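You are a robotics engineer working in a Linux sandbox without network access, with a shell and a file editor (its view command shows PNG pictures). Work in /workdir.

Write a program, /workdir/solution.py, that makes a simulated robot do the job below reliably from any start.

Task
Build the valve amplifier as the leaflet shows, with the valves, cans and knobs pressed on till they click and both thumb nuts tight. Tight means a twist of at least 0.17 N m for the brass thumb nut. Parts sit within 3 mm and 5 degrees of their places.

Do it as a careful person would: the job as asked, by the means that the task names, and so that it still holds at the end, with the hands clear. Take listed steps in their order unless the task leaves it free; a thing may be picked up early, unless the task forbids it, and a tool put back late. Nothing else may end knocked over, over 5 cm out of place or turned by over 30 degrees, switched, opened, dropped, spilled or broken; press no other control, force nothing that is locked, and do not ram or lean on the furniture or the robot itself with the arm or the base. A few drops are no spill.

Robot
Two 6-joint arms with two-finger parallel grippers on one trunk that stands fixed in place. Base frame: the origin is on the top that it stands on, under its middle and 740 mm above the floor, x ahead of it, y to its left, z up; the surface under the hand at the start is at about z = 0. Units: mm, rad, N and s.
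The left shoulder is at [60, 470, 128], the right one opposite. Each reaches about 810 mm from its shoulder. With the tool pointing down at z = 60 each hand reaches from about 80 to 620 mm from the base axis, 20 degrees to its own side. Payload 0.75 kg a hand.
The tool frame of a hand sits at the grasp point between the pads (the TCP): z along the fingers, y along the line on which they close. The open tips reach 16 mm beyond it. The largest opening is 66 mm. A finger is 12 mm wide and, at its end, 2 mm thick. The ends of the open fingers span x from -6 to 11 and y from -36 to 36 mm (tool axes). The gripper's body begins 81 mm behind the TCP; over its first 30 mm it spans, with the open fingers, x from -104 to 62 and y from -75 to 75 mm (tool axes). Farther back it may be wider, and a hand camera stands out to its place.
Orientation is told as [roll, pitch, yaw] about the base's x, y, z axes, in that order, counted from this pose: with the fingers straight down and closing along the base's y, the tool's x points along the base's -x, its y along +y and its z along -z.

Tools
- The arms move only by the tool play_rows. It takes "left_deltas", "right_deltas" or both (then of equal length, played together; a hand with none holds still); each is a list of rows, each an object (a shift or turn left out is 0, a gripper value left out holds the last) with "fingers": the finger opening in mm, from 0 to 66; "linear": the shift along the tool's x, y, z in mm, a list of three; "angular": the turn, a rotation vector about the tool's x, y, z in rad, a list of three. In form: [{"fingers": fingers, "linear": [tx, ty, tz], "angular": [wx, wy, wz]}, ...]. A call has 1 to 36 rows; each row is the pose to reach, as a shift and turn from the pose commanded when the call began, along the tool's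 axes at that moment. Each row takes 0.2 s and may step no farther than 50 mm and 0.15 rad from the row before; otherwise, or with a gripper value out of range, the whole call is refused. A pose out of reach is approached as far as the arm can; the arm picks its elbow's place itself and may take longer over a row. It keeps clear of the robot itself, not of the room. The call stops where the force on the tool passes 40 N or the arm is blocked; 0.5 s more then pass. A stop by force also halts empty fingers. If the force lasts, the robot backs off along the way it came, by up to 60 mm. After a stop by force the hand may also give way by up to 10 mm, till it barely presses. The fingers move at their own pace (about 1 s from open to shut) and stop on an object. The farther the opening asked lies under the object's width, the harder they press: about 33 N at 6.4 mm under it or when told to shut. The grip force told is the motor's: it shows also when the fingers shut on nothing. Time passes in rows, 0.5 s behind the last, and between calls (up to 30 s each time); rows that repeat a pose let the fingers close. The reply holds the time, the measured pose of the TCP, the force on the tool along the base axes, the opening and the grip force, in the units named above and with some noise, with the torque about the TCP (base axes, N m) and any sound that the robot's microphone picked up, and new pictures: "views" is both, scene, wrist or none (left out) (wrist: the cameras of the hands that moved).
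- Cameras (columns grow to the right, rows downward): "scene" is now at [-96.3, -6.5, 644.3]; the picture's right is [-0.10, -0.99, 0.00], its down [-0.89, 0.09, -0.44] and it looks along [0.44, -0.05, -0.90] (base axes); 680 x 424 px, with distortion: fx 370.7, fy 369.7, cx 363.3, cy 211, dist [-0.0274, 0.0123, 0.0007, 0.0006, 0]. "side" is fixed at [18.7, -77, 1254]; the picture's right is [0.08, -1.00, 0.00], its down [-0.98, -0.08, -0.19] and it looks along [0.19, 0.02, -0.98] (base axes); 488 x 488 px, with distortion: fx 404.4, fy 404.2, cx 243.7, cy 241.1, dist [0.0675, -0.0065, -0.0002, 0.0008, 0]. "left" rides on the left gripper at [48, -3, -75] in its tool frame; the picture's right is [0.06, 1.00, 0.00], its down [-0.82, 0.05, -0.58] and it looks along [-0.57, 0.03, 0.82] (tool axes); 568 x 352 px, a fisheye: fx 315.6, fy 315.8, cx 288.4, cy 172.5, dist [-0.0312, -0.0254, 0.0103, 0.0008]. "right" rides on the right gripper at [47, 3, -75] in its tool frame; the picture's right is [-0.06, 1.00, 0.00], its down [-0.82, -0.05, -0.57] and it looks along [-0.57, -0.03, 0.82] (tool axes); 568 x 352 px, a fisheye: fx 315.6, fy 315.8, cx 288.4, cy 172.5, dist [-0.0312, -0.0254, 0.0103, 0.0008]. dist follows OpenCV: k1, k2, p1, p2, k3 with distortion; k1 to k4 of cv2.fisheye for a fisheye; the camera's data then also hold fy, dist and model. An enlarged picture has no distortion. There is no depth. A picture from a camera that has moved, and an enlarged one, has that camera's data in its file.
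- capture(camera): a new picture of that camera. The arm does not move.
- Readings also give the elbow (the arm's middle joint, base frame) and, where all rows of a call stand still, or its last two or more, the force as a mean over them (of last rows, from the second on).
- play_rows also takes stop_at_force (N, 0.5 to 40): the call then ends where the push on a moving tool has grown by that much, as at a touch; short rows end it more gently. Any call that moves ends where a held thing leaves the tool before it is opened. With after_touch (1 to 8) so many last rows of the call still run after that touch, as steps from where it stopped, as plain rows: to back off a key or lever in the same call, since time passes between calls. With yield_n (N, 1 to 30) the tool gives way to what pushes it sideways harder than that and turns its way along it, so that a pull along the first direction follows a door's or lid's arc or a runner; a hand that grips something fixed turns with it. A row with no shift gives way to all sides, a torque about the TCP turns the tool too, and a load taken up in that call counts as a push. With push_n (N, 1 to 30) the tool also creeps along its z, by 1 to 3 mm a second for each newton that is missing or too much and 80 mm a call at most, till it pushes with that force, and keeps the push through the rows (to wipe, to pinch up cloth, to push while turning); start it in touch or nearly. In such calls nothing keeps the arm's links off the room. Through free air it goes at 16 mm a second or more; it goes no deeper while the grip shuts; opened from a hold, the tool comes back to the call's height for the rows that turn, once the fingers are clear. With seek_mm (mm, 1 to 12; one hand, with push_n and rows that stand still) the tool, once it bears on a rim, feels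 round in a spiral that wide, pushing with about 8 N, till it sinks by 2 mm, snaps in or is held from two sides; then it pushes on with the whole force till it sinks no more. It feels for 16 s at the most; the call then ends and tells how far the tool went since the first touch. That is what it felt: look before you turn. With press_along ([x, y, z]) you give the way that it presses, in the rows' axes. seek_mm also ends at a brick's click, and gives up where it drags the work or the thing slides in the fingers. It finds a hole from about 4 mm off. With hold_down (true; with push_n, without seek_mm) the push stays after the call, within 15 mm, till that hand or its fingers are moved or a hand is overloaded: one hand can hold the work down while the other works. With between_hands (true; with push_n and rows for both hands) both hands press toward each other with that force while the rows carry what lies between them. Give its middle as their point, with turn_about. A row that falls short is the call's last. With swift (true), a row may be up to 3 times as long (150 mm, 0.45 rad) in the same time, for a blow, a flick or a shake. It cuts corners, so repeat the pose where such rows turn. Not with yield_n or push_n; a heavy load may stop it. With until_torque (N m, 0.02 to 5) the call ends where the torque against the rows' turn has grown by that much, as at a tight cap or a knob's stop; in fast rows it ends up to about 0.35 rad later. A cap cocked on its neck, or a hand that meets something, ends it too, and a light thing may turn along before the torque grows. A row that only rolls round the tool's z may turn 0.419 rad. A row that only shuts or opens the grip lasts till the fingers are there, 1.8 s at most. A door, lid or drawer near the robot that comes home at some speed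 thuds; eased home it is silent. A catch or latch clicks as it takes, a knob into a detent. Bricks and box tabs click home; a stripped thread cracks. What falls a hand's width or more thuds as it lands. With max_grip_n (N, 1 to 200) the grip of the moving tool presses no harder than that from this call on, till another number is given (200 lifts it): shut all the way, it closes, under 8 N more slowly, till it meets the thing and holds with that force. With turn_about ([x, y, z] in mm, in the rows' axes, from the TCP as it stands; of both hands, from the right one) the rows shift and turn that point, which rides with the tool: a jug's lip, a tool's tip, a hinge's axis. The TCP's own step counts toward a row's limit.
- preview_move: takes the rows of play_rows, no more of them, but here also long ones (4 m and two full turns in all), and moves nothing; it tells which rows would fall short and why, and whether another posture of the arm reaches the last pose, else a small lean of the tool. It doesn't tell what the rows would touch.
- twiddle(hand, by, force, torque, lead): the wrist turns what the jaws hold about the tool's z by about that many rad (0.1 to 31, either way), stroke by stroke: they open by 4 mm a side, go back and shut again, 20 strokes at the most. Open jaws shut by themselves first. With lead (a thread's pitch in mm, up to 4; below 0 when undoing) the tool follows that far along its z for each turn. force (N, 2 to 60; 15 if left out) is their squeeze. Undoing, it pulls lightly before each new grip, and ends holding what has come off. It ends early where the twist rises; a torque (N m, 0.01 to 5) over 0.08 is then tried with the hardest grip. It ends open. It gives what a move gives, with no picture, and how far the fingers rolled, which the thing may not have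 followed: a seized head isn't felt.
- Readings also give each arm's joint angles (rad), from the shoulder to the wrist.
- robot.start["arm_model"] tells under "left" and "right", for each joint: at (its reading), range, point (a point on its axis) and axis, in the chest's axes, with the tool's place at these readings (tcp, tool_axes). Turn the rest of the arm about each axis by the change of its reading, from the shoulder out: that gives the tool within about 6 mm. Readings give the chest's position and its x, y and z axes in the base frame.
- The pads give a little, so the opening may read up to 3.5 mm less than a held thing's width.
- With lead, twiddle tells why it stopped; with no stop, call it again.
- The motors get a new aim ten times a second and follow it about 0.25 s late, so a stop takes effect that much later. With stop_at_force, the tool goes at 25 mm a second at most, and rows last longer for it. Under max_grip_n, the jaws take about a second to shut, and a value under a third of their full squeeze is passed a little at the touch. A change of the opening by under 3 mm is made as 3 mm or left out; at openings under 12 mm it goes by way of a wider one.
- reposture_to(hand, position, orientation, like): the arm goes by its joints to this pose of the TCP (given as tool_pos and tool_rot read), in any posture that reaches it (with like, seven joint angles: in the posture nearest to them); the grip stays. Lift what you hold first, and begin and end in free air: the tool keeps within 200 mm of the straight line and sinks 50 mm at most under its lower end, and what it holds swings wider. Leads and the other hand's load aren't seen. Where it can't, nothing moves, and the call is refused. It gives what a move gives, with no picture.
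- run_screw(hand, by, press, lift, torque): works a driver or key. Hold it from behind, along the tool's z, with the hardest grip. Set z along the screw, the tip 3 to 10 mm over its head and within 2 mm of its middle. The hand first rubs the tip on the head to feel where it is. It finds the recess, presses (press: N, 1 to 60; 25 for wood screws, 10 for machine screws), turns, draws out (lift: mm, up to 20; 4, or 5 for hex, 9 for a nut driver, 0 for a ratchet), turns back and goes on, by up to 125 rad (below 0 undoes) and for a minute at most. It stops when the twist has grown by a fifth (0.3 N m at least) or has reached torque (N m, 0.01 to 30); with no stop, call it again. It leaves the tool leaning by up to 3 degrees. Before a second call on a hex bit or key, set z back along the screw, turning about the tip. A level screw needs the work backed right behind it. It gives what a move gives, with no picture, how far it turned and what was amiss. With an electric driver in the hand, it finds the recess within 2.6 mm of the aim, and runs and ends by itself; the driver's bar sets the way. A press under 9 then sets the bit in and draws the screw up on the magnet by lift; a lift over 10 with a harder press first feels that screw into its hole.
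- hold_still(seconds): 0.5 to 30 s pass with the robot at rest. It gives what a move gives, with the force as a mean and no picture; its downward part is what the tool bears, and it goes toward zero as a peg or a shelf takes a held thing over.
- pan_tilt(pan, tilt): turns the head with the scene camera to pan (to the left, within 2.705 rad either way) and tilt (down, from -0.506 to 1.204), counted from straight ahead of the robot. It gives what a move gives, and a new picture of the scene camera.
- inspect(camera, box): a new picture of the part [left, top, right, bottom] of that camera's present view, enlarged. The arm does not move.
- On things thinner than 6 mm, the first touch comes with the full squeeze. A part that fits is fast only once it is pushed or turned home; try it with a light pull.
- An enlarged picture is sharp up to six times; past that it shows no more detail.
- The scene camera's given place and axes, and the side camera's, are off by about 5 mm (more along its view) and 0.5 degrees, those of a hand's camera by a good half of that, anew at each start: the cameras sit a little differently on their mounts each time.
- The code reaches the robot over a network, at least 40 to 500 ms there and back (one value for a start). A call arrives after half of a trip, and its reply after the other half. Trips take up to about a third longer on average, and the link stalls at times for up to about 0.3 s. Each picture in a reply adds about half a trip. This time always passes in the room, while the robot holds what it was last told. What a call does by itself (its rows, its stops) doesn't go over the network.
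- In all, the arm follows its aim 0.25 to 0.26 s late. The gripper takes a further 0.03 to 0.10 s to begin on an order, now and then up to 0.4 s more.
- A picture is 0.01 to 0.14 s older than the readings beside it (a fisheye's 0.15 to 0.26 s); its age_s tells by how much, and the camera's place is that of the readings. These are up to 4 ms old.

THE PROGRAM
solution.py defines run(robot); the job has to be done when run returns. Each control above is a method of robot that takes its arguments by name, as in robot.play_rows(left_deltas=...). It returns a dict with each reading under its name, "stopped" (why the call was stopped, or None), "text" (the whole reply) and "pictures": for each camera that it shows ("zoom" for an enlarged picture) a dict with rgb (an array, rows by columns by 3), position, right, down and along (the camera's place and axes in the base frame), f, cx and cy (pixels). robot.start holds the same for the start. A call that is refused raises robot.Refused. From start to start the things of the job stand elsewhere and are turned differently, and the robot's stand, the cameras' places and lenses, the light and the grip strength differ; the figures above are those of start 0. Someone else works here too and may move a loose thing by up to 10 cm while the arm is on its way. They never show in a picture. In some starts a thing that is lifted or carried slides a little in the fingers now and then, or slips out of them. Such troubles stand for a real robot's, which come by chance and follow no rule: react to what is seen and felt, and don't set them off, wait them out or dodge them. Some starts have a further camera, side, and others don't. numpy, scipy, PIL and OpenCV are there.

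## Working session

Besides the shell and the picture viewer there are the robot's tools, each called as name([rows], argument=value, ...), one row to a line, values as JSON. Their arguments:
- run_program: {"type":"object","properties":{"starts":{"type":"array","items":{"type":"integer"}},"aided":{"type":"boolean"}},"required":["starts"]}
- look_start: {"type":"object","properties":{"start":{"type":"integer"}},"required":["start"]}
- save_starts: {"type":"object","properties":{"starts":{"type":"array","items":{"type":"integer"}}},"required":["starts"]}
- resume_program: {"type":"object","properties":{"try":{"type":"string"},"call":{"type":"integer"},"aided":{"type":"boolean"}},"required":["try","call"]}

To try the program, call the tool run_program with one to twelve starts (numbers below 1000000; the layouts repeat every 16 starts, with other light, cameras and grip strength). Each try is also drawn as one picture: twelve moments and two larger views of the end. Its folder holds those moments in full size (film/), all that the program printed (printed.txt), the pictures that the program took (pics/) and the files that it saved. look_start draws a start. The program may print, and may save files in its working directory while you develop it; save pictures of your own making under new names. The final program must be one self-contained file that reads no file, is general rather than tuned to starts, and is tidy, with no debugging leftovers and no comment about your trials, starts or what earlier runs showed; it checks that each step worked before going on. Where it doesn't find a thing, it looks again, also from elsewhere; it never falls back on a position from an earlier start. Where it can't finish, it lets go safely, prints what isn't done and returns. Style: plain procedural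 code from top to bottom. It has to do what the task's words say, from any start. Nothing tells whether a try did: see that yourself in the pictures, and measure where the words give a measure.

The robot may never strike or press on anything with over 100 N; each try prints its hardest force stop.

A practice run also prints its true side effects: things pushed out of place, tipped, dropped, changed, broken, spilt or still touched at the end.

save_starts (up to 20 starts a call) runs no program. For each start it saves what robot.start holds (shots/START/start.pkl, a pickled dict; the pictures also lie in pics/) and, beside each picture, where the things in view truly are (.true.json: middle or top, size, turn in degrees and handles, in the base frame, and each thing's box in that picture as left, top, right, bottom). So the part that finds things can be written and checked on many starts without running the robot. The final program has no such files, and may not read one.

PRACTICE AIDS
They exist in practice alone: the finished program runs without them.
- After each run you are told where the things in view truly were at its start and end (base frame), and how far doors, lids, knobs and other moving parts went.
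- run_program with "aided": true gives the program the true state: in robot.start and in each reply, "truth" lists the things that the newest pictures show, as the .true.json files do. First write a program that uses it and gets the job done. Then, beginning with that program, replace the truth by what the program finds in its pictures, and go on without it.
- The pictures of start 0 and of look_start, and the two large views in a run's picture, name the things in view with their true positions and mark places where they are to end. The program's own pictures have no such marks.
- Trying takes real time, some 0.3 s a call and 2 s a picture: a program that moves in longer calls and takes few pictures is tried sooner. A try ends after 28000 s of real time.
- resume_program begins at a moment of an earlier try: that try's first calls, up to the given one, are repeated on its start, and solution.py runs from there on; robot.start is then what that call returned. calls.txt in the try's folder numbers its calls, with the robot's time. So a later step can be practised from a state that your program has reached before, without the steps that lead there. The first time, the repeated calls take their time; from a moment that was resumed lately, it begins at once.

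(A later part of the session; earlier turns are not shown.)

```bash
cd /workdir && cat src/60_pick.py
```

```text
# ---------------------------------------------------------------- picking up

FIT, PASS, MOVE = "to fit it", "to hand it over", "to move it"
BACK_OFF = 45.0
RACK_TOP = 30.0
DETOUR = 22.0  # what putting a part down and taking it anew costs, in mm of room for the fingers


def not_table(view, points):
    """Which of these points a view shows in another colour than the table's."""
    off = tint_of(cv2.GaussianBlur(colours_at(view, points), (0, 0), 0.8)) - S.table_tint
    return (length(off[..., :2]) > 0.17) | (off[..., 2] < -0.9) | (off[..., 2] > 0.35)


def clutter_round(view, part):
    """From a view from above, a map of how far each place round a part is from anything else; below zero on it."""
    corner = middle_of(part.kind, part.pose)[:2] - 240
    points = grid(corner, corner + 480, 2.0, 18)
    pixels, scale = project(view, points).reshape(-1, 2), pixels_per_mm(view, part.pose[:3, 3])
    taken = not_table(view, points) & colours_at(view, points).any(-1)
    for cover in [apply(part.pose, p.points) for p in part.kind.shape] + view.hidden_by:
        taken &= ~within(pixels, silhouette(view, cover), -3.5 * scale).reshape(taken.shape)
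    taken = ndimage.binary_opening(taken)
    return Record(corner=corner, gaps=2 * (ndimage.distance_transform_edt(~taken) - ndimage.distance_transform_edt(taken)) - 3)


def from_clutter(points, clutter):
    """How far points are from the things on such a map, all taken to be as high as the valves' rack."""
    cells = np.clip((points[..., :2] - clutter.corner) / 2 + 0.5, 0, len(clutter.gaps) - 1).astype(int)
    return np.maximum(clutter.gaps[cells[..., 0], cells[..., 1]].clip(-8, 30), points[..., 2] - RACK_TOP)


def room_to_grip(tools, width, solids):
    """Like room_for_hand, but the fingertips also have to stay above the table."""
    tips = apply(tools, finger_points(width, (0,)).reshape(-1, 3))
    return np.minimum(room_for_hand(tools, width, solids), 20 * (tips[..., 2].min(-1) - 1.5))


def gap_to_grip(tools, width, clutter):
    return from_clutter(apply(tools, finger_points(width).reshape(-1, 3)), clutter).min(-1)


def grips(heights, turns, leans, offsets=(0,), flips=(0,)):
    """Tool poses in a part's frame: at a height, from a side, leaning from its axis, and held back."""
    height, side, lean, offset, flip = np.array(list(itertools.product(heights, turns, leans, offsets, flips))).T
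    return shift(z=height) @ turn(Z, side) @ turn(Y, lean) @ shift(z=offset) @ DOWN @ turn(Z, flip)


def lean_of(tools):
    """How far each tool is from pointing straight down."""
    return np.arccos(-tools[..., 2, 2].clip(-1, 1))


def width_at(kind, grip):
    if not kind.is_round:
        return 2 * kind.half[abs(grip[..., :2, 1]).argmax(-1)]
    return np.where(grip[..., 2, 3] < 34, 2 * kind.half[0], kind.width)


def reach_for(hand, tools, back=BACK_OFF):
    return np.minimum(joint_room(motors_for(hand, tools)), joint_room(motors_for(hand, tools @ shift(z=-back))))


def seat_turns(kind, seat):
    """The poses, all equally right, that a part may have in its seat."""
    return S.chassis @ seat @ turn(Z, around(36 if kind.is_round else 2))


def reach_at_seat(hand, tools, kind, seat):
    above = shift(z=entry_depth(kind, seat) + 20) @ tools
    return np.minimum(joint_room(motors_for(hand, tools)), joint_room(motors_for(hand, above)))


def top_grips(hand, kind, seat):
    """The grips from above, each with its cost in mm of room; infinite where it cannot fit the part."""
    if kind is GUARD:
        choices = grips([kind.grip, TIP + 2], around(2), (0, 0.13, -0.13, 0.26, -0.26))
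        choices = (choices[:, None] @ turn(X, np.linspace(-0.12, 0.12, 7))).reshape(-1, 4, 4)
    else:
        choices = grips([kind.grip], around(24 if kind.is_round else 4), (0, 0.13, -0.13, 0.26, -0.26, 0.39, -0.39))
    if seat is None:
        return choices, np.full(len(choices), np.inf)
    reach = reach_at_seat(hand, seat_turns(kind, seat)[:, None] @ choices, kind, seat).max(0)
    fits = (reach > 0) & ((lean_of(choices) < 0.01) | (kind is not NUT))
    askew = abs(choices[:, 2, 1])  # a plate held askew by its edges tips out of the grip easily
    shallow = choices[:, 2, 3] - kind.grip
    return choices, np.where(fits, 20 * lean_of(choices) + 80 * askew + 2 * shallow + 40 * np.maximum(0.3 - reach, 0), np.inf)


def fitting_hand(kind, seat):
    return min((RIGHT, LEFT), key=lambda hand: top_grips(hand, kind, seat)[1].min())


def releases(kind, grip):
    """How a part in this grip (or in several) can be left on the table: for each face that it can rest on, its pose
    there, the poses from which it falls on that face, and their costs; infinite where the hand has no room."""
    quarters = np.array((1, -1) if kind.plugs_in else (0, 2) if kind is GUARD else (0, 1, -1, 2))
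    faces = quarters if kind.most_tilt == np.pi else np.fmod(quarters, 2)  # a tube is the same either way up
    standing = np.arctan2(2 * kind.half.min(), kind.height)
    shares = np.linspace(-0.5, 0.5, 7)
    tilts = np.pi / 2 * quarters[:, None] + np.where(quarters % 2, np.pi / 2 - standing, standing)[:, None] * shares
    spin = np.pi / 2 - heading(grip[..., None, None, :3, 1])
    spun = turn(Z, spin if kind.is_round else np.pi / 2 * np.round(spin / (np.pi / 2))) @ shift(z=-kind.height / 2)
    rests, poses = (shift(z=-lowest(kind, p)) @ p for p in (turn(Y, np.pi / 2 * faces[:, None]) @ spun, turn(Y, tilts) @ spun))
    tools = poses @ grip[..., None, None, :, :]
    cost = DETOUR * (abs(faces[:, None]) * (not kind.plugs_in) + abs(shares))
    return rests[..., 0, :, :], poses, np.where((room_to_grip(tools, kind.width, []) > 0) & (lean_of(tools) < 1.15), cost, np.inf)


def side_grips(hand, kind, pose, seat):
    """The grips that can only move a part, turn it over or hand it on, with their uses and costs."""
    sides = heading(pose[2, :2]) + around(32) if kind.is_round else around(4)
    if kind.plugs_in:
        leans = (0.8, 0.95, 1.17, 1.37, np.pi / 2, 1.77, 1.97, 2.2, 2.35, 2.8)
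        choices = grips(np.arange(21, kind.height - 14, 5.0), sides, leans, (6, 10), (0, np.pi))
        lean, height = lean_of(choices), choices[:, 2, 3]
        passes = (height < kind.height - 41) & (lean > 1.3) & (lean < 2.4) & (hand == LEFT and seat is not None)
        cost = 6 * lean_of(pose @ choices) + 5 * abs(np.cos(lean)) + np.where(passes, 0.05 * height, DETOUR)
        return choices, np.where(passes, PASS, MOVE), cost
    heights = body_height(kind) + max(kind.height / 2 - 16, 3) * np.array((-1, 0, 1))
    choices = grips(heights, (0,), np.linspace(0.2 * np.pi, np.pi, 17), (6, 9, 12, 14), (0, np.pi))
    shallow = apply(inverse(choices), (0, 0, body_height(kind)))[:, 2]
    cost = np.tile(DETOUR + releases(kind, choices)[2].min((1, 2)) + 0.8 * np.maximum(shallow - 8, 0), len(sides))
    choices = (turn(Z, sides)[:, None] @ choices).reshape(-1, 4, 4)
    return choices, np.full(len(choices), MOVE), cost + 6 * lean_of(pose @ choices)


def grip_choices(hand, kind, pose, seat):
    """The grips that this hand can reach, each with what it is good for and what it costs in mm of room."""
    choices, cost = top_grips(hand, kind, seat)
    uses = np.where(np.isfinite(cost), FIT, MOVE)
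    cost = np.where(uses == FIT, cost, DETOUR * (3 if kind.plugs_in else 1) + 20 * lean_of(choices))
    if kind is not GUARD and (kind.plugs_in or pose[2, 2] < 0.97):
        choices, uses, cost = map(np.concatenate, zip((choices, uses, cost), side_grips(hand, kind, pose, seat)))
    tools = pose @ choices
    usable = np.isfinite(cost) & (lean_of(tools) < 1.05) & (abs(tools[:, 2, 1]) < 0.6) & (reach_for(hand, tools) > 0)
    return choices[usable], uses[usable], cost[usable]


def clear_of_robot(hand, tool):
    """Ask the robot whether its own body leaves room for a grip and for the way into it."""
    for pose in (tool, tool @ shift(z=-BACK_OFF)):
        closer = shift(*4 * unit(SHOULDER[hand] - pose[:3, 3]) * (1, 1, 0)) @ pose
        rows = rows_to(hand, links(hand, motors_for(hand, closer[None]))[2])
        if "no clear posture" in act("preview_move", **{hand + "_deltas": rows})["text"]:
            return False
    return True


def choose_grip(hand, part, seat, clutter=None):
    """The best grip for this hand, with its use, its worth and how wide the fingers may open."""
    choices, uses, cost = grip_choices(hand, part.kind, part.pose, seat)
    if not len(choices):
        return Record(hand=hand, worth=-np.inf, room=-np.inf, gap=-np.inf)
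    tools, widths, solids = part.pose @ choices, width_at(part.kind, choices), obstacles(part)
    motors, reach, (room, gap) = motors_for(hand, tools), reach_for(hand, tools), np.zeros((2, len(choices)))
    for width in np.unique(widths):
        alike = widths == width
        room[alike] = room_to_grip(tools[alike], width + 8, solids)
        gap[alike] = np.minimum(room[alike], gap_to_grip(tools[alike], width + 8, clutter) if clutter else 20)
    for tried in S.tried_grips:
        cost = cost + 15 * np.exp(-(length(to_vector(inverse(tried) @ tools) / (20, 20, 20, 0.4, 0.4, 0.4))) ** 2)
    if part.kind is TRANSFORMER:
        cost = cost + 0.15 * np.maximum(stretch(hand, motors) - 500, 0)
    worth = (np.minimum(gap, 7) + 1.5 * np.minimum(gap, 0) + 3 * np.minimum(room, 0) - cost - 20 * np.maximum(0.25 - reach, 0)
             - 0.3 * abs(motors - S.arms[hand].goal).sum(1))
    ranked = np.argsort(-worth)[:30]
    best = next((index for index in ranked if not clutter or clear_of_robot(hand, tools[index])), ranked[0])
    note("  grip", hand, uses[best], choices[best][2, 3], "lean", lean_of(choices[best]), lean_of(tools[best]), "room", room[best], gap[best], gap.max(), "cost", cost[best], "reach", reach[best], stretch(hand, motors[best])) if clutter else 0  # dev
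    return Record(hand=hand, pose=choices[best], use=uses[best], worth=worth[best], room=room[best], gap=gap[best],
                  opening=min(widths[best] + 8 + np.clip(2 * gap[best] - 4, 0, 8), WIDE_OPEN))


def plan_nudge(hand, part, clutter):
    """Where the shut fingertips can start, and which shift of them gives a part most room; None where there is no such way."""
    kind, solids = part.kind, obstacles(part)
    middle, ground = middle_of(kind, part.pose), max(lowest(kind, part.pose), 0)
    headings, steps = heading(part.pose[:2, 2]) + around(16), np.arange(0, 170, 10.0)
    ways = circle(1, 0, headings)
    outline_points = apply(part.pose, part_points(kind)) * (1, 1, 0) + (0, 0, 10 if ground < 15 else ground + 25)
    swept = outline_points + (ways[:, None] * steps[:, None])[:, :, None]
    room = np.minimum(distance(swept, solids, 25.0), from_clutter(swept, clutter) + 3).min(-1)
    gains = room - room[0, 0] + 4 * np.minimum(np.minimum.accumulate(room, 1) - min(room[0, 0], 0), 0) - 0.06 * steps
    way, height, along, across, spin = np.array(list(itertools.product(
        range(16), np.linspace(4, 1.55 * (middle[2] - ground), 3), (-0.35, 0, 0.35), (-0.3, 0, 0.3), around(4)))).T
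    way = way.astype(int)
    tools = (shift(*middle[:2], ground + height) @ turn(Z, headings[way]) @ turn(Y, along) @ turn(X, across) @ turn(Z, spin)
             @ DOWN @ shift(z=-TIP))
    fingers, backs = apply(tools, finger_points(0).reshape(-1, 3)), np.zeros(len(tools))
    for _ in range(45):
        backs += 2.0 * (distance(fingers - (backs[:, None] * ways[way])[:, None], [part_solid(kind, part.pose)]).min(-1) < 2)
    far = steps[gains.argmax(1)][way] + 3
    path = shift(*np.moveaxis((np.linspace(0, far, 5) - backs)[..., None] * ways[way], -1, 0)) @ tools
    gap = np.minimum(room_to_grip(path, 0, solids), gap_to_grip(path, 0, clutter) + 3).min(0)
    usable = (reach_for(hand, path).min(0) > 0) & (gap > -2) & (gains.max(1)[way] > 4)
    worth = (gains.max(1)[way] + 2 * np.minimum(gap, 5) - 0.3 * height - 5 * (abs(along) + abs(across))
             + np.random.default_rng(S.attempts).normal(0, 2, 16)[way])
    best = np.where(usable, worth, -np.inf).argmax()
    note("  nudge", hand, usable.sum(), "room", room[0, 0], "gain", gains.max(1)[way[best]], "way", ways[way[best]], far[best], "tip", height[best], along[best], across[best], spin[best], "gap", gap[best])  # dev
    return (path[0, best], far[best] * ways[way[best]]) if usable.any() else None


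def nudge(hand, part):
    """Push a part out of a tight place with the shut fingertips. Tells whether a way to do so was found."""
    middle = middle_of(part.kind, part.pose)
    look_from(hand, viewpoint(hand, middle, 0, 330, obstacles(part)))
    plan = plan_nudge(hand, part, clutter_round(look(hand, cube(middle, (150, 150, 0))), part))
    if plan is None:
        return False
    start, step = plan
    set_fingers(hand, 0)
    approach(hand, start @ shift(z=-BACK_OFF))
    if not reach_in(hand, start):
        raise Trouble(f"the fingers met something before they were behind the {part.kind.name}")
    slide(hand, shift(*step) @ start, stop_at_force=18)
    part.pose = shift(*(tool_now(hand) - start)[:2, 3] - 3 * unit(step)[:2]) @ part.pose
    S.lost_at, S.tried_grips = middle_of(part.kind, part.pose), []
    let_go(hand)
    return True


def grips_well(hand, held):
    return -5 < opening(hand) - width_at(held.kind, inverse(held.pose)) < 3


def check_grip(hand):
    held = S.arms[hand].held
    if opening(hand) < 8:
        lose_hold(hand)
    if not grips_well(hand, held):
        raise Trouble(f"the {hand} hand does not hold the {held.kind.name} as it should")


def close_on(hand, kind, pose, use):
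    set_fingers(hand, 0)
    held = Record(kind=kind, pose=inverse(tool_now(hand)) @ pose, use=use, tries=0)
    note("closed", hand, opening(hand), held.pose[:3, 3])  # dev
    if not grips_well(hand, held):
        raise Trouble(f"the {hand} hand did not get hold of the {kind.name}")
    S.arms[hand].held = held


def measure_held(hand):
    """Find, with the hand's camera and the head's, how the part lies between the fingers: it may have slid or swung."""
    check_grip(hand)
    held, tool = S.arms[hand].held, tool_now(hand)
    kind = held.kind
    views = [look_at_part(camera, kind, tool @ held.pose, 18) for camera in (hand, SCENE)]
    box = apply(tool @ held.pose, cube((0, 0, kind.height / 2), (*kind.half + 24, kind.height / 2 + 20)))
    wide, close = patches(views, box, 1.3), patches(views, box, 4.0)
    centred = shift(y=-middle_of(kind, held.pose)[1]) @ held.pose
    slides = grid((-12, -12), (12, 18), 1.5).reshape(-1, 3)[:, [0, 2, 1]] @ tool[:3, :3].T
    tried = []
    for swing in np.arange(-0.5, 0.51, 0.05):
        swung = tool @ turn(Y, swing) @ centred
        scores = sum(rough_scores(view, kind.shape, swung, slides) for view in wide).reshape(17, 21)
        for index in np.flatnonzero(scores == ndimage.maximum_filter(scores, 3)):
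            tried.append((scores.flat[index] * (1 - 0.2 * abs(swing)), shift(*slides[index]) @ swung))
    starts = [tool @ centred] + [pose for _, pose in sorted(tried, key=lambda t: -t[0])[:16]]
    fits = [refine(close, kind.shape, start, tool, (3, 0.5, 3, 0.005, 0.08, 0.005)) for start in starts]
    pose, scores = fits[np.argmax([scores.sum() * (1 if index else 1.06) for index, (_, scores) in enumerate(fits)])]
    note("held", hand, scores, to_vector(inverse(tool) @ pose @ inverse(held.pose)), [round(float(f[1].mean()), 2) for f in fits[:5]]); seen("held", views, kind, pose)  # dev
    if scores.max() < 0.25:
        raise Trouble(f"the {kind.name} cannot be made out in the {hand} hand")
    held.pose = inverse(tool) @ pose


def pick(hand, part, seat):
    """Pick a loose part up or, where it lies too tight for that, push it clear."""
    kind = part.kind
    views = examine(hand, part)
    S.lost_at = middle_of(kind, part.pose)
    plan = choose_grip(hand, part, seat, clutter_round(views[0], part))
    if plan.gap < (0 if S.tried_grips else -5) and nudge(hand, part):
        return
    if plan.room < -5:
        raise Trouble(f"there is no room to grip the {kind.name}")
    S.tried_grips.append(part.pose @ plan.pose)
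    approach(hand, part.pose @ plan.pose @ shift(z=-BACK_OFF))
    views.append(look_at_part(hand, kind, part.pose))
    before = part.pose  # dev
    part.pose = fit_resting(views, kind, part.pose).pose
    score = fit_resting(views[-1:], kind, part.pose).score
    note("last look", score, middle_of(kind, part.pose) - middle_of(kind, before)); seen("last", views[-1:], kind, part.pose)  # dev
    if score < 0.25:
        raise Trouble(f"the {kind.name} has been moved")
    set_fingers(hand, plan.opening)
    slide(hand, part.pose @ plan.pose @ shift(z=-BACK_OFF + 8))
    if not reach_in(hand, part.pose @ plan.pose):
        raise Trouble(f"the fingers met something before they were round the {kind.name}")
    close_on(hand, kind, part.pose, plan.use)
    forget(part)
    S.tried_grips = []
    lift(hand, BACK_OFF)
    check_grip(hand)


def lift(hand, height):
    """Raise the hand straight up, as far as it reaches."""
    ends = shift(z=np.linspace(height, 0, 6)) @ tool_goal(hand)
    slide(hand, ends[(joint_room(motors_for(hand, ends)) > -0.1).argmax()])


def meeting_poses(held, seat):
    """Tool poses of both hands for passing a part from the left hand to the right one's fitting grip."""
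    choices, cost = top_grips(RIGHT, held.kind, seat)
    choices = choices[cost <= cost.min() + 1]
    giver = hand_solids(inverse(held.pose), opening(LEFT) + 14)
    taker = np.concatenate([finger_points(held.kind.width + 14).reshape(-1, 3), BODY])
    gaps = distance(apply(choices, taker), giver).min(-1)
    random, tries = np.random.default_rng(S.attempts), 3000
    chosen = random.choice(np.argsort(-np.minimum(gaps, 12))[:10], tries)
    lefts = (shift(*random.uniform((240, -40, 70), (420, 180, 190), (tries, 3)).T) @ turn(Z, random.normal(np.pi / 2, 0.6, tries))
             @ turn(Y, random.uniform(0.3, 1.3, tries)) @ DOWN @ turn(Z, random.uniform(-np.pi, np.pi, tries)))
    rights = lefts @ held.pose @ choices[chosen]
    reach = np.minimum(reach_for(LEFT, lefts), reach_for(RIGHT, rights, BACK_OFF + 40))
    lefts, rights, gaps, reach = (values[reach > 0.05] for values in (lefts, rights, gaps[chosen], reach))
    room = np.minimum.reduce([room_on_the_way(LEFT, lefts, obstacles()),
                              *(room_for_hand(rights @ shift(z=-back), WIDE_OPEN, obstacles()) for back in (0, BACK_OFF + 40))])
    twist = abs(motors_for(LEFT, lefts)[:, 3]) + abs(motors_for(RIGHT, rights)[:, 3])
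    worth = np.minimum(room, 30) + 3 * np.minimum(gaps, 12) + 30 * np.minimum(reach, 0.3) - 0.12 * lefts[:, 2, 3] - 3 * twist
    if not len(worth) or gaps[worth.argmax()] < 2 or room[worth.argmax()] < 15:
        raise Trouble(f"the hands cannot meet over the {held.kind.name}")
    best = worth.argmax()
    note("meeting", len(worth), lefts[best][:3, 3], lefts[best][:3, 2], rights[best][:3, 2], "gap", gaps[best], "room", room[best], reach[best], twist[best])  # dev
    return lefts[best], inverse(lefts[best] @ held.pose) @ rights[best]


def hand_over(seat):
    """Pass the part from the left hand to the right one."""
    held = S.arms[LEFT].held
    for _ in range(3):
        left, grip = meeting_poses(held, seat)
        before = held.pose
        approach(LEFT, left)
        measure_held(LEFT)
        if moved(held.kind, before, held.pose) < 8:
            break
    pose = tool_now(LEFT) @ held.pose
    travel(RIGHT, motors_for(RIGHT, pose @ grip @ shift(z=-BACK_OFF - 40)), fingers=WIDE_OPEN)
    settle(RIGHT, pose @ grip @ shift(z=-BACK_OFF))
    check_grip(LEFT)
    views = [look_at_part(RIGHT, held.kind, pose)]
    close = patches(views, cube(middle_of(held.kind, pose), held.kind.height / 2 + 15), 4.0)
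    before = pose  # dev
    pose, score = refine(close, held.kind.shape, pose, pose @ grip, (2, 2, 1, 0.01, 0.01, 0.005), (3, 2, 1.5, 1, 0.7, 0.5, 0.3))
    note("right sees", score[0], to_vector(inverse(before @ grip) @ pose @ grip)); seen("meet", views, held.kind, pose)  # dev
    set_fingers(RIGHT, held.kind.width + 14)
    settle(RIGHT, pose @ grip @ shift(z=-BACK_OFF + 8))
    if not reach_in(RIGHT, pose @ grip):
        raise Trouble(f"the right hand did not get round the {held.kind.name}")
    check_grip(LEFT)
    close_on(RIGHT, held.kind, pose, FIT)
    let_go(LEFT)
    park(LEFT)


def moved(kind, before, after):
    """How far apart two poses of a part put its surface."""
    return length(apply(after, part_points(kind)) - apply(before, part_points(kind))).max()


def let_go(hand):
    """Open the fingers and draw the hand back along them."""
    S.arms[hand].held = None
    set_fingers(hand, min(opening(hand) + 12, WIDE_OPEN))
    ends = tool_goal(hand) @ shift(z=np.linspace(-BACK_OFF, 0, 6))
    slide(hand, ends[(joint_room(motors_for(hand, ends)) > -0.1).argmax()])


def free_spots(kind, hand, taker):
    """Spots on the table that suit a part which one hand puts down and another picks up, with their worth."""
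    spots = grid((90, -500), (520, 330), 5.0)
    taken = ndimage.binary_opening(not_table(panorama(WORK_AREA, 2), spots))
    free = 5.0 * ndimage.distance_transform_edt(np.pad(~taken, 1))[1:-1, 1:-1]
    free = np.minimum(free, distance(spots + (0, 0, 10), obstacles(), 200.0))
    worth = (np.minimum(free - max(kind.half.max(), kind.height / 2), 35)
             - 0.5 * np.maximum(abs(length((spots - SHOULDER[taker])[..., :2]) - 400) - 130, 0)
             - 0.5 * np.maximum(length((spots - SHOULDER[hand])[..., :2]) - 540, 0))
    order = np.argsort(-worth.ravel())[:600:8]
    return spots.reshape(-1, 3)[order], worth.ravel()[order]


def set_down(hand, seat):
    """Put the held part on a free piece of table, in the way that it is best picked up from."""
    held = S.arms[hand].held
    kind, grip = held.kind, inverse(held.pose)
    taker = LEFT if kind.plugs_in else fitting_hand(kind, seat)
    spots, spot_worth = free_spots(kind, hand, taker)
    choices = []
    for (rest, poses, cost), facing in itertools.product(zip(*releases(kind, grip)), around(8)):
        places = shift(*spots.T) @ turn(Z, facing)
        tools = places[:, None] @ poses[np.isfinite(cost)] @ grip
        reach, room = reach_for(hand, tools), room_for_hand(tools, opening(hand) + 12, obstacles())
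        worth = spot_worth[:, None] + np.minimum(room, 8) + 40 * np.minimum(reach, 0.3) - cost[np.isfinite(cost)]
        worth[(reach < 0) | (room < 0)] = -np.inf
        if np.isfinite(worth).any():
            best = np.unravel_index(worth.argmax(), worth.shape)
            part = Record(kind=kind, pose=places[best[0]] @ rest, score=0.5)
            choices.append((worth[best] + max(choose_grip(taker, part, seat).worth, -150), tools[best], part))
    if not choices:
        raise Trouble(f"there is no free place to put the {kind.name} down")
    worth, tool, part = max(choices, key=lambda c: c[0])
    note("set down", hand, middle_of(kind, part.pose), part.pose[:3, 2], (tool @ held.pose)[:3, 2], worth, tool[:3, 2], len(choices))  # dev
    approach(hand, shift(z=BACK_OFF) @ tool)
    with contextlib.suppress(Trouble):
        measure_held(hand)
    slide(hand, shift(z=-1.5 - lowest(kind, tool @ held.pose)) @ tool, stop_at_force=8)
    S.loose.append(part)
    S.lost_at = middle_of(kind, part.pose)
    let_go(hand)


def best_plan(parts, seat):
    """Which of these parts to take, with which hand and how."""
    plans = [(choose_grip(hand, part, seat), part) for part in parts for hand in (LEFT, RIGHT)]
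    plan, part = max(plans, key=lambda p: p[0].worth + 20 * p[1].score)
    if plan.worth == -np.inf:
        raise Trouble(f"the {part.kind.name} is out of reach")
    return plan, part


def standing_in_the_way(plan, part):
    """The standing parts that the hand would knock over on this grip."""
    return [other for other in S.loose if other is not part and other.pose[2, 2] > 0.9 and other.kind.height > 40
            and room_for_hand(part.pose @ plan.pose, plan.opening, [part_solid(other.kind, other.pose)]) < 1]


def holder():
    return next((hand for hand in (RIGHT, LEFT) if S.arms[hand].held), None)


def fetch(kind, seat):
    """Get a part of this kind into a hand that can fit it; tells which hand that is."""
    for _ in range(12):
        hand = holder()
        if hand is None:
            if not known(kind):
                search(kind)
            plan, part = best_plan([part for part in known(kind) if outside_chassis(part.pose[:3, 3]) < 0] or known(kind), seat)
            in_the_way = standing_in_the_way(plan, part)
            if in_the_way:
                plan, part = best_plan(in_the_way, None)
            pick(plan.hand, part, None if in_the_way else seat)
            continue
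        held = S.arms[hand].held
        held.tries += 1
        if held.use == MOVE or held.tries > 2:
            set_down(hand, seat if held.kind is kind else None)
        elif held.use == PASS:
            hand_over(seat)
        else:
            return hand
    raise Trouble(f"no good grip on the {kind.name} was had")
```

```bash
cd /workdir && cat src/70_seat.py src/90_run.py dev.py mkres.py
```

```text
# ---------------------------------------------------------------- fitting the parts

TIGHT = 0.17
WRIST_FRICTION = 0.06  # its share of the twist that is read
STROKE_START, STROKE_END = -2.6, 1.6


def clicks_home(kind):
    return kind.plugs_in or kind is KNOB


def slack(kind):
    """How far above its seat a part may rest before it is made fast."""
    return 8 if kind is NUT else 5 if kind is KNOB else 4 if kind.plugs_in else 3


def entry_depth(kind, seat):
    """How far above its seat a part first meets what it slides into or over."""
    top = {TRANSFORMER.name: 55, SHIELD.name: 46.5 + INPUT_VALVE.height, SPACER.name: STUD_TOP, NUT.name: STUD_TOP,
           GUARD.name: 46.5 + POWER_VALVE.height, KNOB.name: SHAFT_TOP}
    return top.get(kind.name, SOCKET_Z) - seat[2, 3]


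def best_turn(hand, seat):
    """The seat in the base frame, turned about its axis so that the hand has most room there."""
    held = S.arms[hand].held
    places = seat_turns(held.kind, seat)
    tools = places @ inverse(held.pose)
    motors, reach = motors_for(hand, tools), reach_at_seat(hand, tools, held.kind, seat)
    room = room_for_hand(tools, opening(hand) + 12, obstacles())
    middle = middle_of(held.kind, places[0])
    sight = apply(inverse(tools), middle + np.arange(25, 220, 8.0)[:, None] * unit(S.scene_pose[:3, 3] - middle))
    in_view = distance(sight, hand_solids(np.eye(4), opening(hand)), 15.0).min(-1)
    worth = (np.minimum(room, 12) + 0.3 * in_view - 60 * np.maximum(0.4 - reach, 0)
             - np.nan_to_num(abs(motors[:, 5] - S.arms[hand].goal[5])))
    note("turn", room[worth.argmax()], in_view[worth.argmax()], reach[worth.argmax()], motors[worth.argmax()])  # dev
    if reach[worth.argmax()] < -0.1:
        raise Trouble(f"the {held.kind.name}'s seat is out of reach")
    return places[worth.argmax()]


def hover(hand, kind, seat):
    """Bring the held part just over its seat; gives the pose that it is to have there."""
    held, above = S.arms[hand].held, entry_depth(kind, seat) + 8
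    for _ in range(4):
        place, before = best_turn(hand, seat), held.pose
        travel(hand, motors_for(hand, shift(z=above + 12) @ place @ inverse(held.pose)))
        measure_held(hand)
        if moved(kind, before, held.pose) < 4 + 0.02 * kind.half.max():
            settle(hand, shift(z=above) @ place @ inverse(held.pose))
            return place
    raise Trouble(f"the {kind.name} keeps sliding in the fingers")


def push(hand, force, rolls=np.zeros(8), **options):
    """Bear down lightly, rolling the tool to and fro by these angles."""
    down = inverse(tool_now(hand))[:3, :3] @ UNDER
    rows = S.arms[hand].aim @ np.array([from_vector([0, 0, 0, *(angle * down)]) for angle in rolls])
    play(hand, rows, push_n=force, press_along=down.tolist(), **options)


def press_till_click(hand):
    """Press straight down, harder each time. Each joint's aim is moved by its share of the load, so the tool does not stray."""
    levers = (links(hand, motors_now(hand) + 1e-4 * np.eye(6))[2][:, 2, 3] - read_pose(hand)[2, 3]) / 1e-4
    start, load = solve_joints(hand, S.arms[hand].aim), 0.0
    for force in (20, 26, 30, 34, 37):
        if not S.clicks:
            loads = load + np.array((0.4, 0.8, 1, 1, 1, 1)) * np.clip(force - S.now[hand + "_contact_force"][2], 0, 14)
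            if not play(hand, links(hand, start - np.outer(loads, levers / STIFFNESS))[2]):
                return
            load = loads[-1]
            note("pressed", force, load, S.clicks, S.now[hand + "_contact_force"], tool_now(hand)[:3, 3])  # dev
    play(hand, links(hand, start - np.outer(load * np.array((0.7, 0.4, 0.1, 0)), levers / STIFFNESS))[2])


def work_in(hand, kind, place, feel):
    """Lower the held part into its seat; with `feel`, feel for the way where it catches. Tells whether it went in."""
    held = S.arms[hand].held
    slide(hand, shift(z=slack(kind) - 6) @ place @ inverse(held.pose), stop_at_force=10)
    note("lowered", (inverse(place) @ tool_now(hand) @ held.pose)[:3, 3], str(S.now["stopped"])[:18], S.now[hand + "_contact_force"])  # dev
    wiggle = np.sin(around(12) * 2) * (0.08 if kind.is_round else 0.025)
    for way in ({}, {"seek_mm": 3}, {"rolls": np.tile(wiggle, 2)}, {"seek_mm": 5}) if feel else ({},):
        push(hand, 8, **way)
        check_grip(hand)
        off = (inverse(place) @ tool_now(hand) @ held.pose)[:3, 3]
        note("pushed", list(way), off, str(S.now["stopped"])[:18], S.now[hand + "_contact_force"], opening(hand), S.clicks)  # dev
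        if S.clicks or off[2] < slack(kind) or length(off[:2]) > 7:
            break
    return S.clicks or (-9 < off[2] < slack(kind) and length(off[:2]) < 4.5)


def roll(hand, by, step, **options):
    """Turn the last joint alone."""
    arm = S.arms[hand]
    arm.goal = arm.goal + by * np.eye(6)[5]
    return play(hand, arm.aim @ turn(Z, np.linspace(0, by, int(abs(by) / step) + 2)[1:]), **options)


def twist(hand):
    return -np.dot(S.now[hand + "_wrist_torque"], tool_now(hand)[:3, 2]) - WRIST_FRICTION


def tighten(hand):
    """Turn on in short steps for as long as the nut resists; gives the greatest steady twist that it bore."""
    twists, best = [], 0.0
    while best < 1.5 * TIGHT and (len(twists) < 6 or len(twists) < 26 and np.mean(twists[-6:]) > 0.07):
        roll(hand, 0.05, 0.03)
        twists.append(twist(hand))
        best = np.convolve(twists, np.ones(3) / 3).max()
    note("tighten", best, np.array(twists), opening(hand))  # dev
    return best


def grip_nut(hand, seat):
    """Take the nut on its stud anew, with the wrist wound back for a stroke."""
    set_fingers(hand, NUT.width + 12)
    reset_aim(hand)
    roll(hand, STROKE_START - S.arms[hand].goal[5], 0.4)
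    pose = S.chassis @ seat @ shift(z=NUT.grip + 2) @ DOWN
    settle(hand, pose @ turn(Z, STROKE_START - motors_for(hand, pose)[5]), within=1.5)
    set_fingers(hand, 0)
    if abs(opening(hand) - NUT.width) > 4:
        raise Trouble("the thumb nut is not on its stud")


def screw_down(hand, seat):
    """Run the nut down its thread, stroke by stroke, till it is tight."""
    for stroke in range(20):
        if stroke or S.arms[hand].goal[5] > STROKE_END - 0.3:
            grip_nut(hand, seat)
        ran_free = roll(hand, min(STROKE_END - S.arms[hand].goal[5], 4.5), 0.15, until_torque=0.17)
        note("stroke", stroke, ran_free, motors_now(hand)[5], twist(hand), tool_now(hand)[:3, 3] - (S.chassis @ seat)[:3, 3], opening(hand))  # dev
        if (not ran_free or twist(hand) > 0.12) and tighten(hand) > TIGHT + 0.02:
            S.tight = True
            return
    raise Trouble("the thumb nut does not get tight")


def put_in(hand, kind, seat):
    """Put the held part in its seat, press or screw it home, let go and look at it."""
    for feel in (False, False, True) if kind.plugs_in else (True, True):  # a tall part swings in the fingers when it is dragged
        place = hover(hand, kind, seat)
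        S.clicks = 0
        if work_in(hand, kind, place, feel):
            break
        note("MISSED", kind.name)  # dev
        push(hand, 1.5)
        lift(hand, place[2, 3] + entry_depth(kind, seat) + 20 - (tool_now(hand) @ S.arms[hand].held.pose)[2, 3])
    else:
        raise Trouble(f"the {kind.name} does not go into its seat")
    if clicks_home(kind):
        press_till_click(hand)
    push(hand, 1.5)
    part = Record(kind=kind, pose=place, score=0.5)
    S.loose.append(part)
    S.arms[hand].held = None
    if kind is NUT:
        screw_down(hand, seat)
    let_go(hand)
    examine(hand, part)


def from_above(hand, kind, seat, height):
    """The best tool pose for working on a part in its seat, at this height over the part's foot."""
    tools = S.chassis @ seat @ grips([height], around(24), (0,) if kind is NUT else (0, 0.13, 0.26, 0.39))
    worth = (np.minimum(room_for_hand(tools, NUT.width, obstacles()), 15) + 60 * np.minimum(reach_for(hand, tools), 0.3)
             - 20 * lean_of(tools))
    return tools[worth.argmax()]


def make_fast(part, seat):
    """Finish a part that stands loose in its seat: screw it down, or press on its top with the fingertips."""
    kind = part.kind
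    hand = fitting_hand(kind, seat)
    park(other_than(hand))
    if kind is NUT:
        tool = from_above(hand, kind, seat, NUT.grip + 2)
        approach(hand, tool @ shift(z=-BACK_OFF), fingers=NUT.width + 12)
        slide(hand, tool)
        grip_nut(hand, seat)
        screw_down(hand, seat)
    else:
        tool = from_above(hand, kind, seat, kind.height) @ shift(z=-TIP)
        approach(hand, shift(z=20) @ tool, fingers=6)
        slide(hand, shift(z=-2) @ tool, stop_at_force=8)
        push(hand, 8)
        press_till_click(hand)
        push(hand, 1.5)
    let_go(hand)
    examine(hand, part)


def in_seat(kind, seat, high):
    """The part that has been seen in this seat, at most so high; else None."""
    for part in known(kind):
        off = inverse(S.chassis @ seat) @ part.pose
        square = kind.is_round or abs(off[1, 0]) < 0.08
        note("seat", kind.name, off[:3, 3], off[:3, 2], off[1, 0]) if length(off[:3, 3]) < 30 else 0  # dev
        if length(off[:2, 3]) < 3 and -3 < off[2, 3] < high and off[2, 2] > np.cos(0.087) and square:
            return part
    return None


# ---------------------------------------------------------------- the job

def wake(robot):
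    """Start from the robot's own figures; the calibration improves on them."""
    vars(S).clear()
    S.robot, S.now, S.arms = robot, robot.start, {}
    S.chassis, S.leaflet, S.loose, S.fitted, S.tried_grips, S.mistaken = None, None, [], [], [], []
    S.attempts = S.clicks = 0
    for hand in (LEFT, RIGHT):
        mount = inverse(read_pose(hand)) @ given_pose(robot.start["pictures"][hand])
        S.arms[hand] = Record(lag=USUAL_LAG, given_mount=mount, mount_readings=[mount], held=None)
        set_errors(hand, 0 * ERROR_SIZES)
        lose_aim(hand)


def back_off():
    """Draw the empty hands back from whatever went wrong, and park them."""
    for hand in (RIGHT, LEFT):
        if not S.arms[hand].held and abs(S.arms[hand].goal - PARKED).max() > 0.01:
            let_go(hand)
            park(hand)


def keep_trying(action, tries):
    """Carry out an action; after each trouble, back off and try again. Tells whether it worked."""
    for attempt in range(tries):
        try:
            if attempt:
                back_off()
            action(again=attempt > 0)
            return True
        except Exception as trouble:
            print(f"Trouble: {trouble}")
            note("TROUBLE", trouble, "" if isinstance(trouble, Trouble) else "CRASH " + traceback.format_exc()[-900:]); snap(f"t{S.attempts}")  # dev
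            S.attempts += 1
            if isinstance(trouble, Hopeless):
                break
    return False


def get_ready(again):
    for hand in (LEFT, RIGHT):
        park(hand)
    calibrate()
    survey()


def is_fast(kind):
    return S.clicks > 0 if clicks_home(kind) else S.tight or kind is not NUT


def next_step(again):
    """Fit the leaflet's next part, and see that it sits as it should."""
    kind, seat = STEPS[len(S.fitted)]
    if not again:
        S.lost_at, S.clicks, S.tight, S.tried_in_seat = (S.chassis @ seat)[:3, 3], 0, False, False
    elif not holder():
        find_again(kind)
    if holder() or S.tried_in_seat or not in_seat(kind, seat, slack(kind)):
        S.tried_in_seat = False
        put_in(fetch(kind, seat), kind, seat)
    part = in_seat(kind, seat, slack(kind))
    if part and not is_fast(kind):
        S.tried_in_seat = kind is not NUT
        make_fast(part, seat)
    part = in_seat(kind, seat, 4 if kind is KNOB else 3)
    if not part or not is_fast(kind):
        raise Trouble(f"the {kind.name} does not sit fast in its place")
    forget(part)
    S.fitted.append((kind, seat))


def clear_hands(again):
    back_off()
    if holder():
        set_down(holder(), None)
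    back_off()


def run(robot):
    wake(robot)
    going = keep_trying(get_ready, 3)
    while going and len(S.fitted) < len(STEPS):
        note("=====", len(S.fitted), STEPS[len(S.fitted)][0].name); snap(f"s{len(S.fitted)}")  # dev
        going = keep_trying(next_step, 10)
    keep_trying(clear_hands, 4)
    if len(S.fitted) < len(STEPS):
        print("Not fitted: " + ", ".join(kind.name for kind, _ in STEPS[len(S.fitted):]) + ".")
"""dev wrapper: logging, state snapshots"""
import os; os.environ['OPENBLAS_NUM_THREADS']='1'
import sys,pickle,time,copy,numpy as np,cv2,re,traceback
cv2.setNumThreads(1)
sys.path.insert(0,'/workdir')
import amp
from amp import S
np.set_printoptions(precision=2,suppress=True,linewidth=220)
N=[0]; LOG=[None]; T0=time.time()
def fmt(a): return '%.2f'%a if isinstance(a,(float,np.floating)) else str(a)
def note(*a):
    if LOG[0] is None: print(*map(fmt,a)); return
    LOG[0].write('[%d %.0fs] '%(N[0],S.now['clock'])+' '.join(map(fmt,a))+'\n'); LOG[0].flush()
amp.SEARCH_LIMIT=[9999]; amp.note=note; amp.traceback=traceback; amp.print=lambda *a: note('PRINT',*a)
BY={k.name:k for k in amp.KINDS}
LIMIT=[800]; CHAOS=[]; HAZARD=[1/35]; RND=np.random.default_rng()
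READ=re.compile(r'^(clock|left_|right_|chest|head pan|truth|(left|right) joints allow)')
def extra(r): return ' | '.join(l for l in r['text'].split('\n') if not READ.match(l) and l!=r['stopped'])
class Wrap:
    def __init__(s,robot,start=None): s.r=robot; s.start=start or robot.start; s.Refused=robot.Refused; s.f=open('acts.txt','w'); s.truth=robot.start.get('truth')
    def __getattr__(s,name):
        def call(**k):
            h='left' if 'left_deltas' in k else 'right'
            if name=='play_rows' and CHAOS and S.arms[h].held and len(S.fitted) in CHAOS and set(k)=={h+'_deltas'} and 'fingers' not in k[h+'_deltas'][0] and S.now[h+'_gripper_force']>15 and not (S.arms[h].held.kind.plugs_in and len(k[h+'_deltas'])in(4,6) and S.now[h+'_contact_force'][2]>4):
                rows=k[h+'_deltas']; hit=np.flatnonzero(RND.random(len(rows))<HAZARD[0])
                if len(hit):
                    CHAOS.remove(len(S.fitted)); rows=[dict(r) for r in rows[:hit[0]+2]]; rows[hit[0]]['fingers']=min(S.now[h+'_gripper_width']+9,66)
                    plain(**{h+'_deltas':rows}); r=dict(plain(**{h+'_deltas':[{'fingers':0.}]})); r['stopped']='fake: the held thing left the tool'
                    note('CHAOS',S.arms[h].held.kind.name,h,r[h+'_tool_pos']); return r
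            return plain(**k)
        def plain(**k):
            if time.process_time()>LIMIT[0]: raise KeyboardInterrupt('cpu limit')
            try: r=getattr(s.r,name)(**k)
            except s.r.Refused as e: s.f.write(f'REFUSED {name} {e}\n'); s.f.flush(); raise
            N[0]+=1
            if r.get('truth'): s.truth=r['truth']
            h=k.get('hand') or ('left' if 'left_deltas' in k else 'right')
            kk={a:(len(b) if 'deltas' in a else b) for a,b in k.items() if a not in('position','orientation','like')}
            if h+'_deltas' in k and 'fingers' in k[h+'_deltas'][0]: kk['fingers']=round(k[h+'_deltas'][0]['fingers'],1)
            t=f"{N[0]} {name} {kk}"
            if h+'_tool_pos' in r: t+=f" t={r['clock']} p={r[h+'_tool_pos']} F={r[h+'_contact_force']} w={r[h+'_gripper_width']} g={r[h+'_gripper_force']} stop={str(r['stopped'])[:75]} {extra(r)}"
            s.f.write(t+'\n'); s.f.flush()
            return r
        return call
def begin(robot):
    LOG[0]=open('log.txt','w'); return Wrap(robot)
def strip(r): return {k:v for k,v in r.items() if k!='pictures'}
def snap(name):
    d={k:v for k,v in vars(S).items() if k not in('robot','overview')}; d['now']=strip(d['now'])
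    pickle.dump((N[0],d,S.robot.start),open(f'{name}.pkl','wb')); note('snapshot',name,N[0])
def restore(path,robot=None):
    N[0],d,start=pickle.load(open(path,'rb')); vars(S).update(d)
    for p in S.loose+[a.held for a in S.arms.values() if a.held]: p.kind=BY[p.kind.name]
    for k,v in dict(tried_grips=[],clicks=0,mistaken=[],tight=False,tried_in_seat=False).items(): vars(S).setdefault(k,v)
    S.fitted=[(BY[k.name],s) for k,s in S.fitted]
    if robot: LOG[0]=open('log.txt','w'); S.robot=Wrap(robot,start)
    else: S.robot=amp.Record(start=start)
def keep(name,obj): pickle.dump(obj,open(name+'.pkl','wb'))

def crop(view,pts,size=220,margin=12,gam=.75,marks=()):
    px=amp.project(view,pts); m=margin*amp.pixels_per_mm(view,np.mean(pts,0))
    lo,hi=np.maximum(px.min(0)-m,0),np.minimum(px.max(0)+m,view.rgb.shape[1::-1]); k=size/max((hi-lo).max(),9); lo=(lo+hi)/2-size/2/k
    im=cv2.GaussianBlur(view.rgb,(0,0),max(.4/k,.1)) if k<1 else view.rgb
    im=cv2.warpAffine(im,np.c_[k*np.eye(2),-k*lo],(size,size),flags=cv2.INTER_CUBIC); im=(255*np.clip(im/220,0,1)**gam).astype(np.uint8)
    for P,col in marks:
        if len(P):
            for p in (amp.project(view,P)-lo)*k: cv2.circle(im,tuple(int(np.clip(a,-999,9999)*16) for a in p),13,col,-1,cv2.LINE_AA,4)
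    return im
def line(view,pieces,pose):
    v=amp.Record(**vars(view)); v.tint=view.rgb; v.covers=[amp.silhouette(v,p) for p in v.hidden_by]; return amp.apply(pose,amp.outline(v,pieces,pose).points)
def draw(view,kind,pose,size=220,margin=10,text=''):
    im=crop(view,amp.apply(pose,np.concatenate([p.points for p in kind.shape])),size,margin,marks=[(line(view,kind.shape,pose),(0,255,0))])
    cv2.putText(im,text,(2,12),0,.45,(255,0,255)); return im
import os
def seen(name,views,kind,pose):
    if LOG[0] is None or pose is None: return
    os.makedirs('seen',exist_ok=True)
    for i,v in enumerate(views):
        cv2.imwrite(f'seen/{N[0]:04d}_{name}{i}.jpg',draw(v,kind,pose,300,14,f'{N[0]} {name} {v.camera}')[...,::-1])
    pickle.dump(([amp.Record(**{**vars(v),'rgb':cv2.imencode('.jpg',v.rgb,[1,97])[1]}) for v in views],kind.name,pose,S.white,getattr(S,'table_tint',None)),open(f'seen/{N[0]:04d}_{name}.pkl','wb'))
amp.seen=seen; amp.snap=snap
def unseen(path):
    views,name,pose,S.white,S.table_tint=pickle.load(open(path,'rb'))
    for v in views: v.rgb=cv2.imdecode(v.rgb,1)
    return views,BY[name],pose
def truth(name,near=None):
    ts=[t for t in S.robot.truth or [] if name in t['name']]
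    if near is not None and ts:
        d=S.chassis0[:3,3]-[*S.robot.start['truth'][0]['centre'][:2],0]; ts=[min(ts,key=lambda t:amp.length(t['centre']+d-near))]
    return [(t['centre'],t['tilt']) for t in ts]
TOSS=[]; TOSS_LEAN=[1.1]; _hover=amp.hover
def hover(hand,kind,seat):
    from amp import shift,turn,Y,Z,DOWN,motors_for,joint_room,tool_now,obstacles,room_on_the_way,travel,set_fingers,opening
    if len(S.fitted) not in TOSS: return _hover(hand,kind,seat)
    TOSS.remove(len(S.fitted)); a=tool_now(hand)[:3,3]; b=(S.chassis@seat)[:3,3]
    for i in range(500):
        p=a+(b-a)*RND.uniform(0.1,0.9)+RND.normal(0,15,3); p[2]=RND.uniform(70,120)+kind.grip*.5+i*.3
        t=shift(*p)@turn(Z,RND.uniform(0,6.3))@turn(Y,RND.uniform(.4,1)*TOSS_LEAN[0])@DOWN@turn(Z,RND.uniform(0,6.3))
        q=motors_for(hand,t)
        if joint_room(q)>.05 and room_on_the_way(hand,t,obstacles())>15: break
    travel(hand,q); held=S.arms[hand].held; S.arms[hand].held=None
    set_fingers(hand,min(opening(hand)+12,66)); set_fingers(hand,0); S.arms[hand].held=held
    note('CHAOS',kind.name,hand,p.tolist()); amp.lose_hold(hand)
amp.hover=hover
LAST=[18]
"""mkres.py run snap [last] : writes solution.py resuming there; mkres.py fresh"""
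import sys,pickle,os,shutil,time
sys.path.insert(0,'/workdir'); import amp
head='''import sys,os; sys.path.insert(0,'/workdir'); print('numpy' in sys.modules) if 'numpy' in sys.modules else 0; os.environ['OPENBLAS_NUM_THREADS']='1'
import amp
from dev import *; from amp import *
import dev,cProfile
def run(robot):
    prof=cProfile.Profile(); prof.enable() if %s else 0
    try:
'''+''.join('        '+l+'\n' for l in os.environ.get('PRE','').split(';;') if l)
tail='''    except BaseException: note('CRASH',traceback.format_exc()[-1200:])
    note('END',len(S.fitted),'real',time.time()-T0,'cpu',time.process_time())
    prof.disable(); prof.dump_stats('prof')
'''
if sys.argv[1]=='fresh': body='        amp.run(begin(robot))\n'
elif sys.argv[1]=='chaos': body='''        amp.wake(begin(robot)); dev.LIMIT[0]=1500
        going=keep_trying(get_ready,3)
        while going and len(S.fitted)<dev.LAST[0]:
            note("=====", len(S.fitted), STEPS[len(S.fitted)][0].name); snap(f"s{len(S.fitted)}")
            if not keep_trying(amp.next_step,6):
                note('TROUBLE FAILED STEP',len(S.fitted)); keep_trying(clear_hands,4); S.fitted.append(STEPS[len(S.fitted)])
        keep_trying(clear_hands,4)
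'''
else:
    run,sn=sys.argv[1:3]
    body=f'''        restore('/workdir/runs/{run}/{sn}.pkl',robot)
        going=True
        if '{sn}'[0]=='t':
            S.attempts+=1; back_off(); going=keep_trying(lambda again: amp.next_step(True),10)
        while going and len(S.fitted)<{sys.argv[3] if len(sys.argv)>3 else 18}:
            note("=====", len(S.fitted), STEPS[len(S.fitted)][0].name); snap(f"s{{len(S.fitted)}}")
            going=keep_trying(amp.next_step,10)
        keep_trying(clear_hands,4)
'''
    print('call',pickle.load(open(f'/workdir/runs/{run}/{sn}.pkl','rb'))[0])
open('/workdir/solution.py','w').write(head%('PROF' in os.environ)+body+tail)
```

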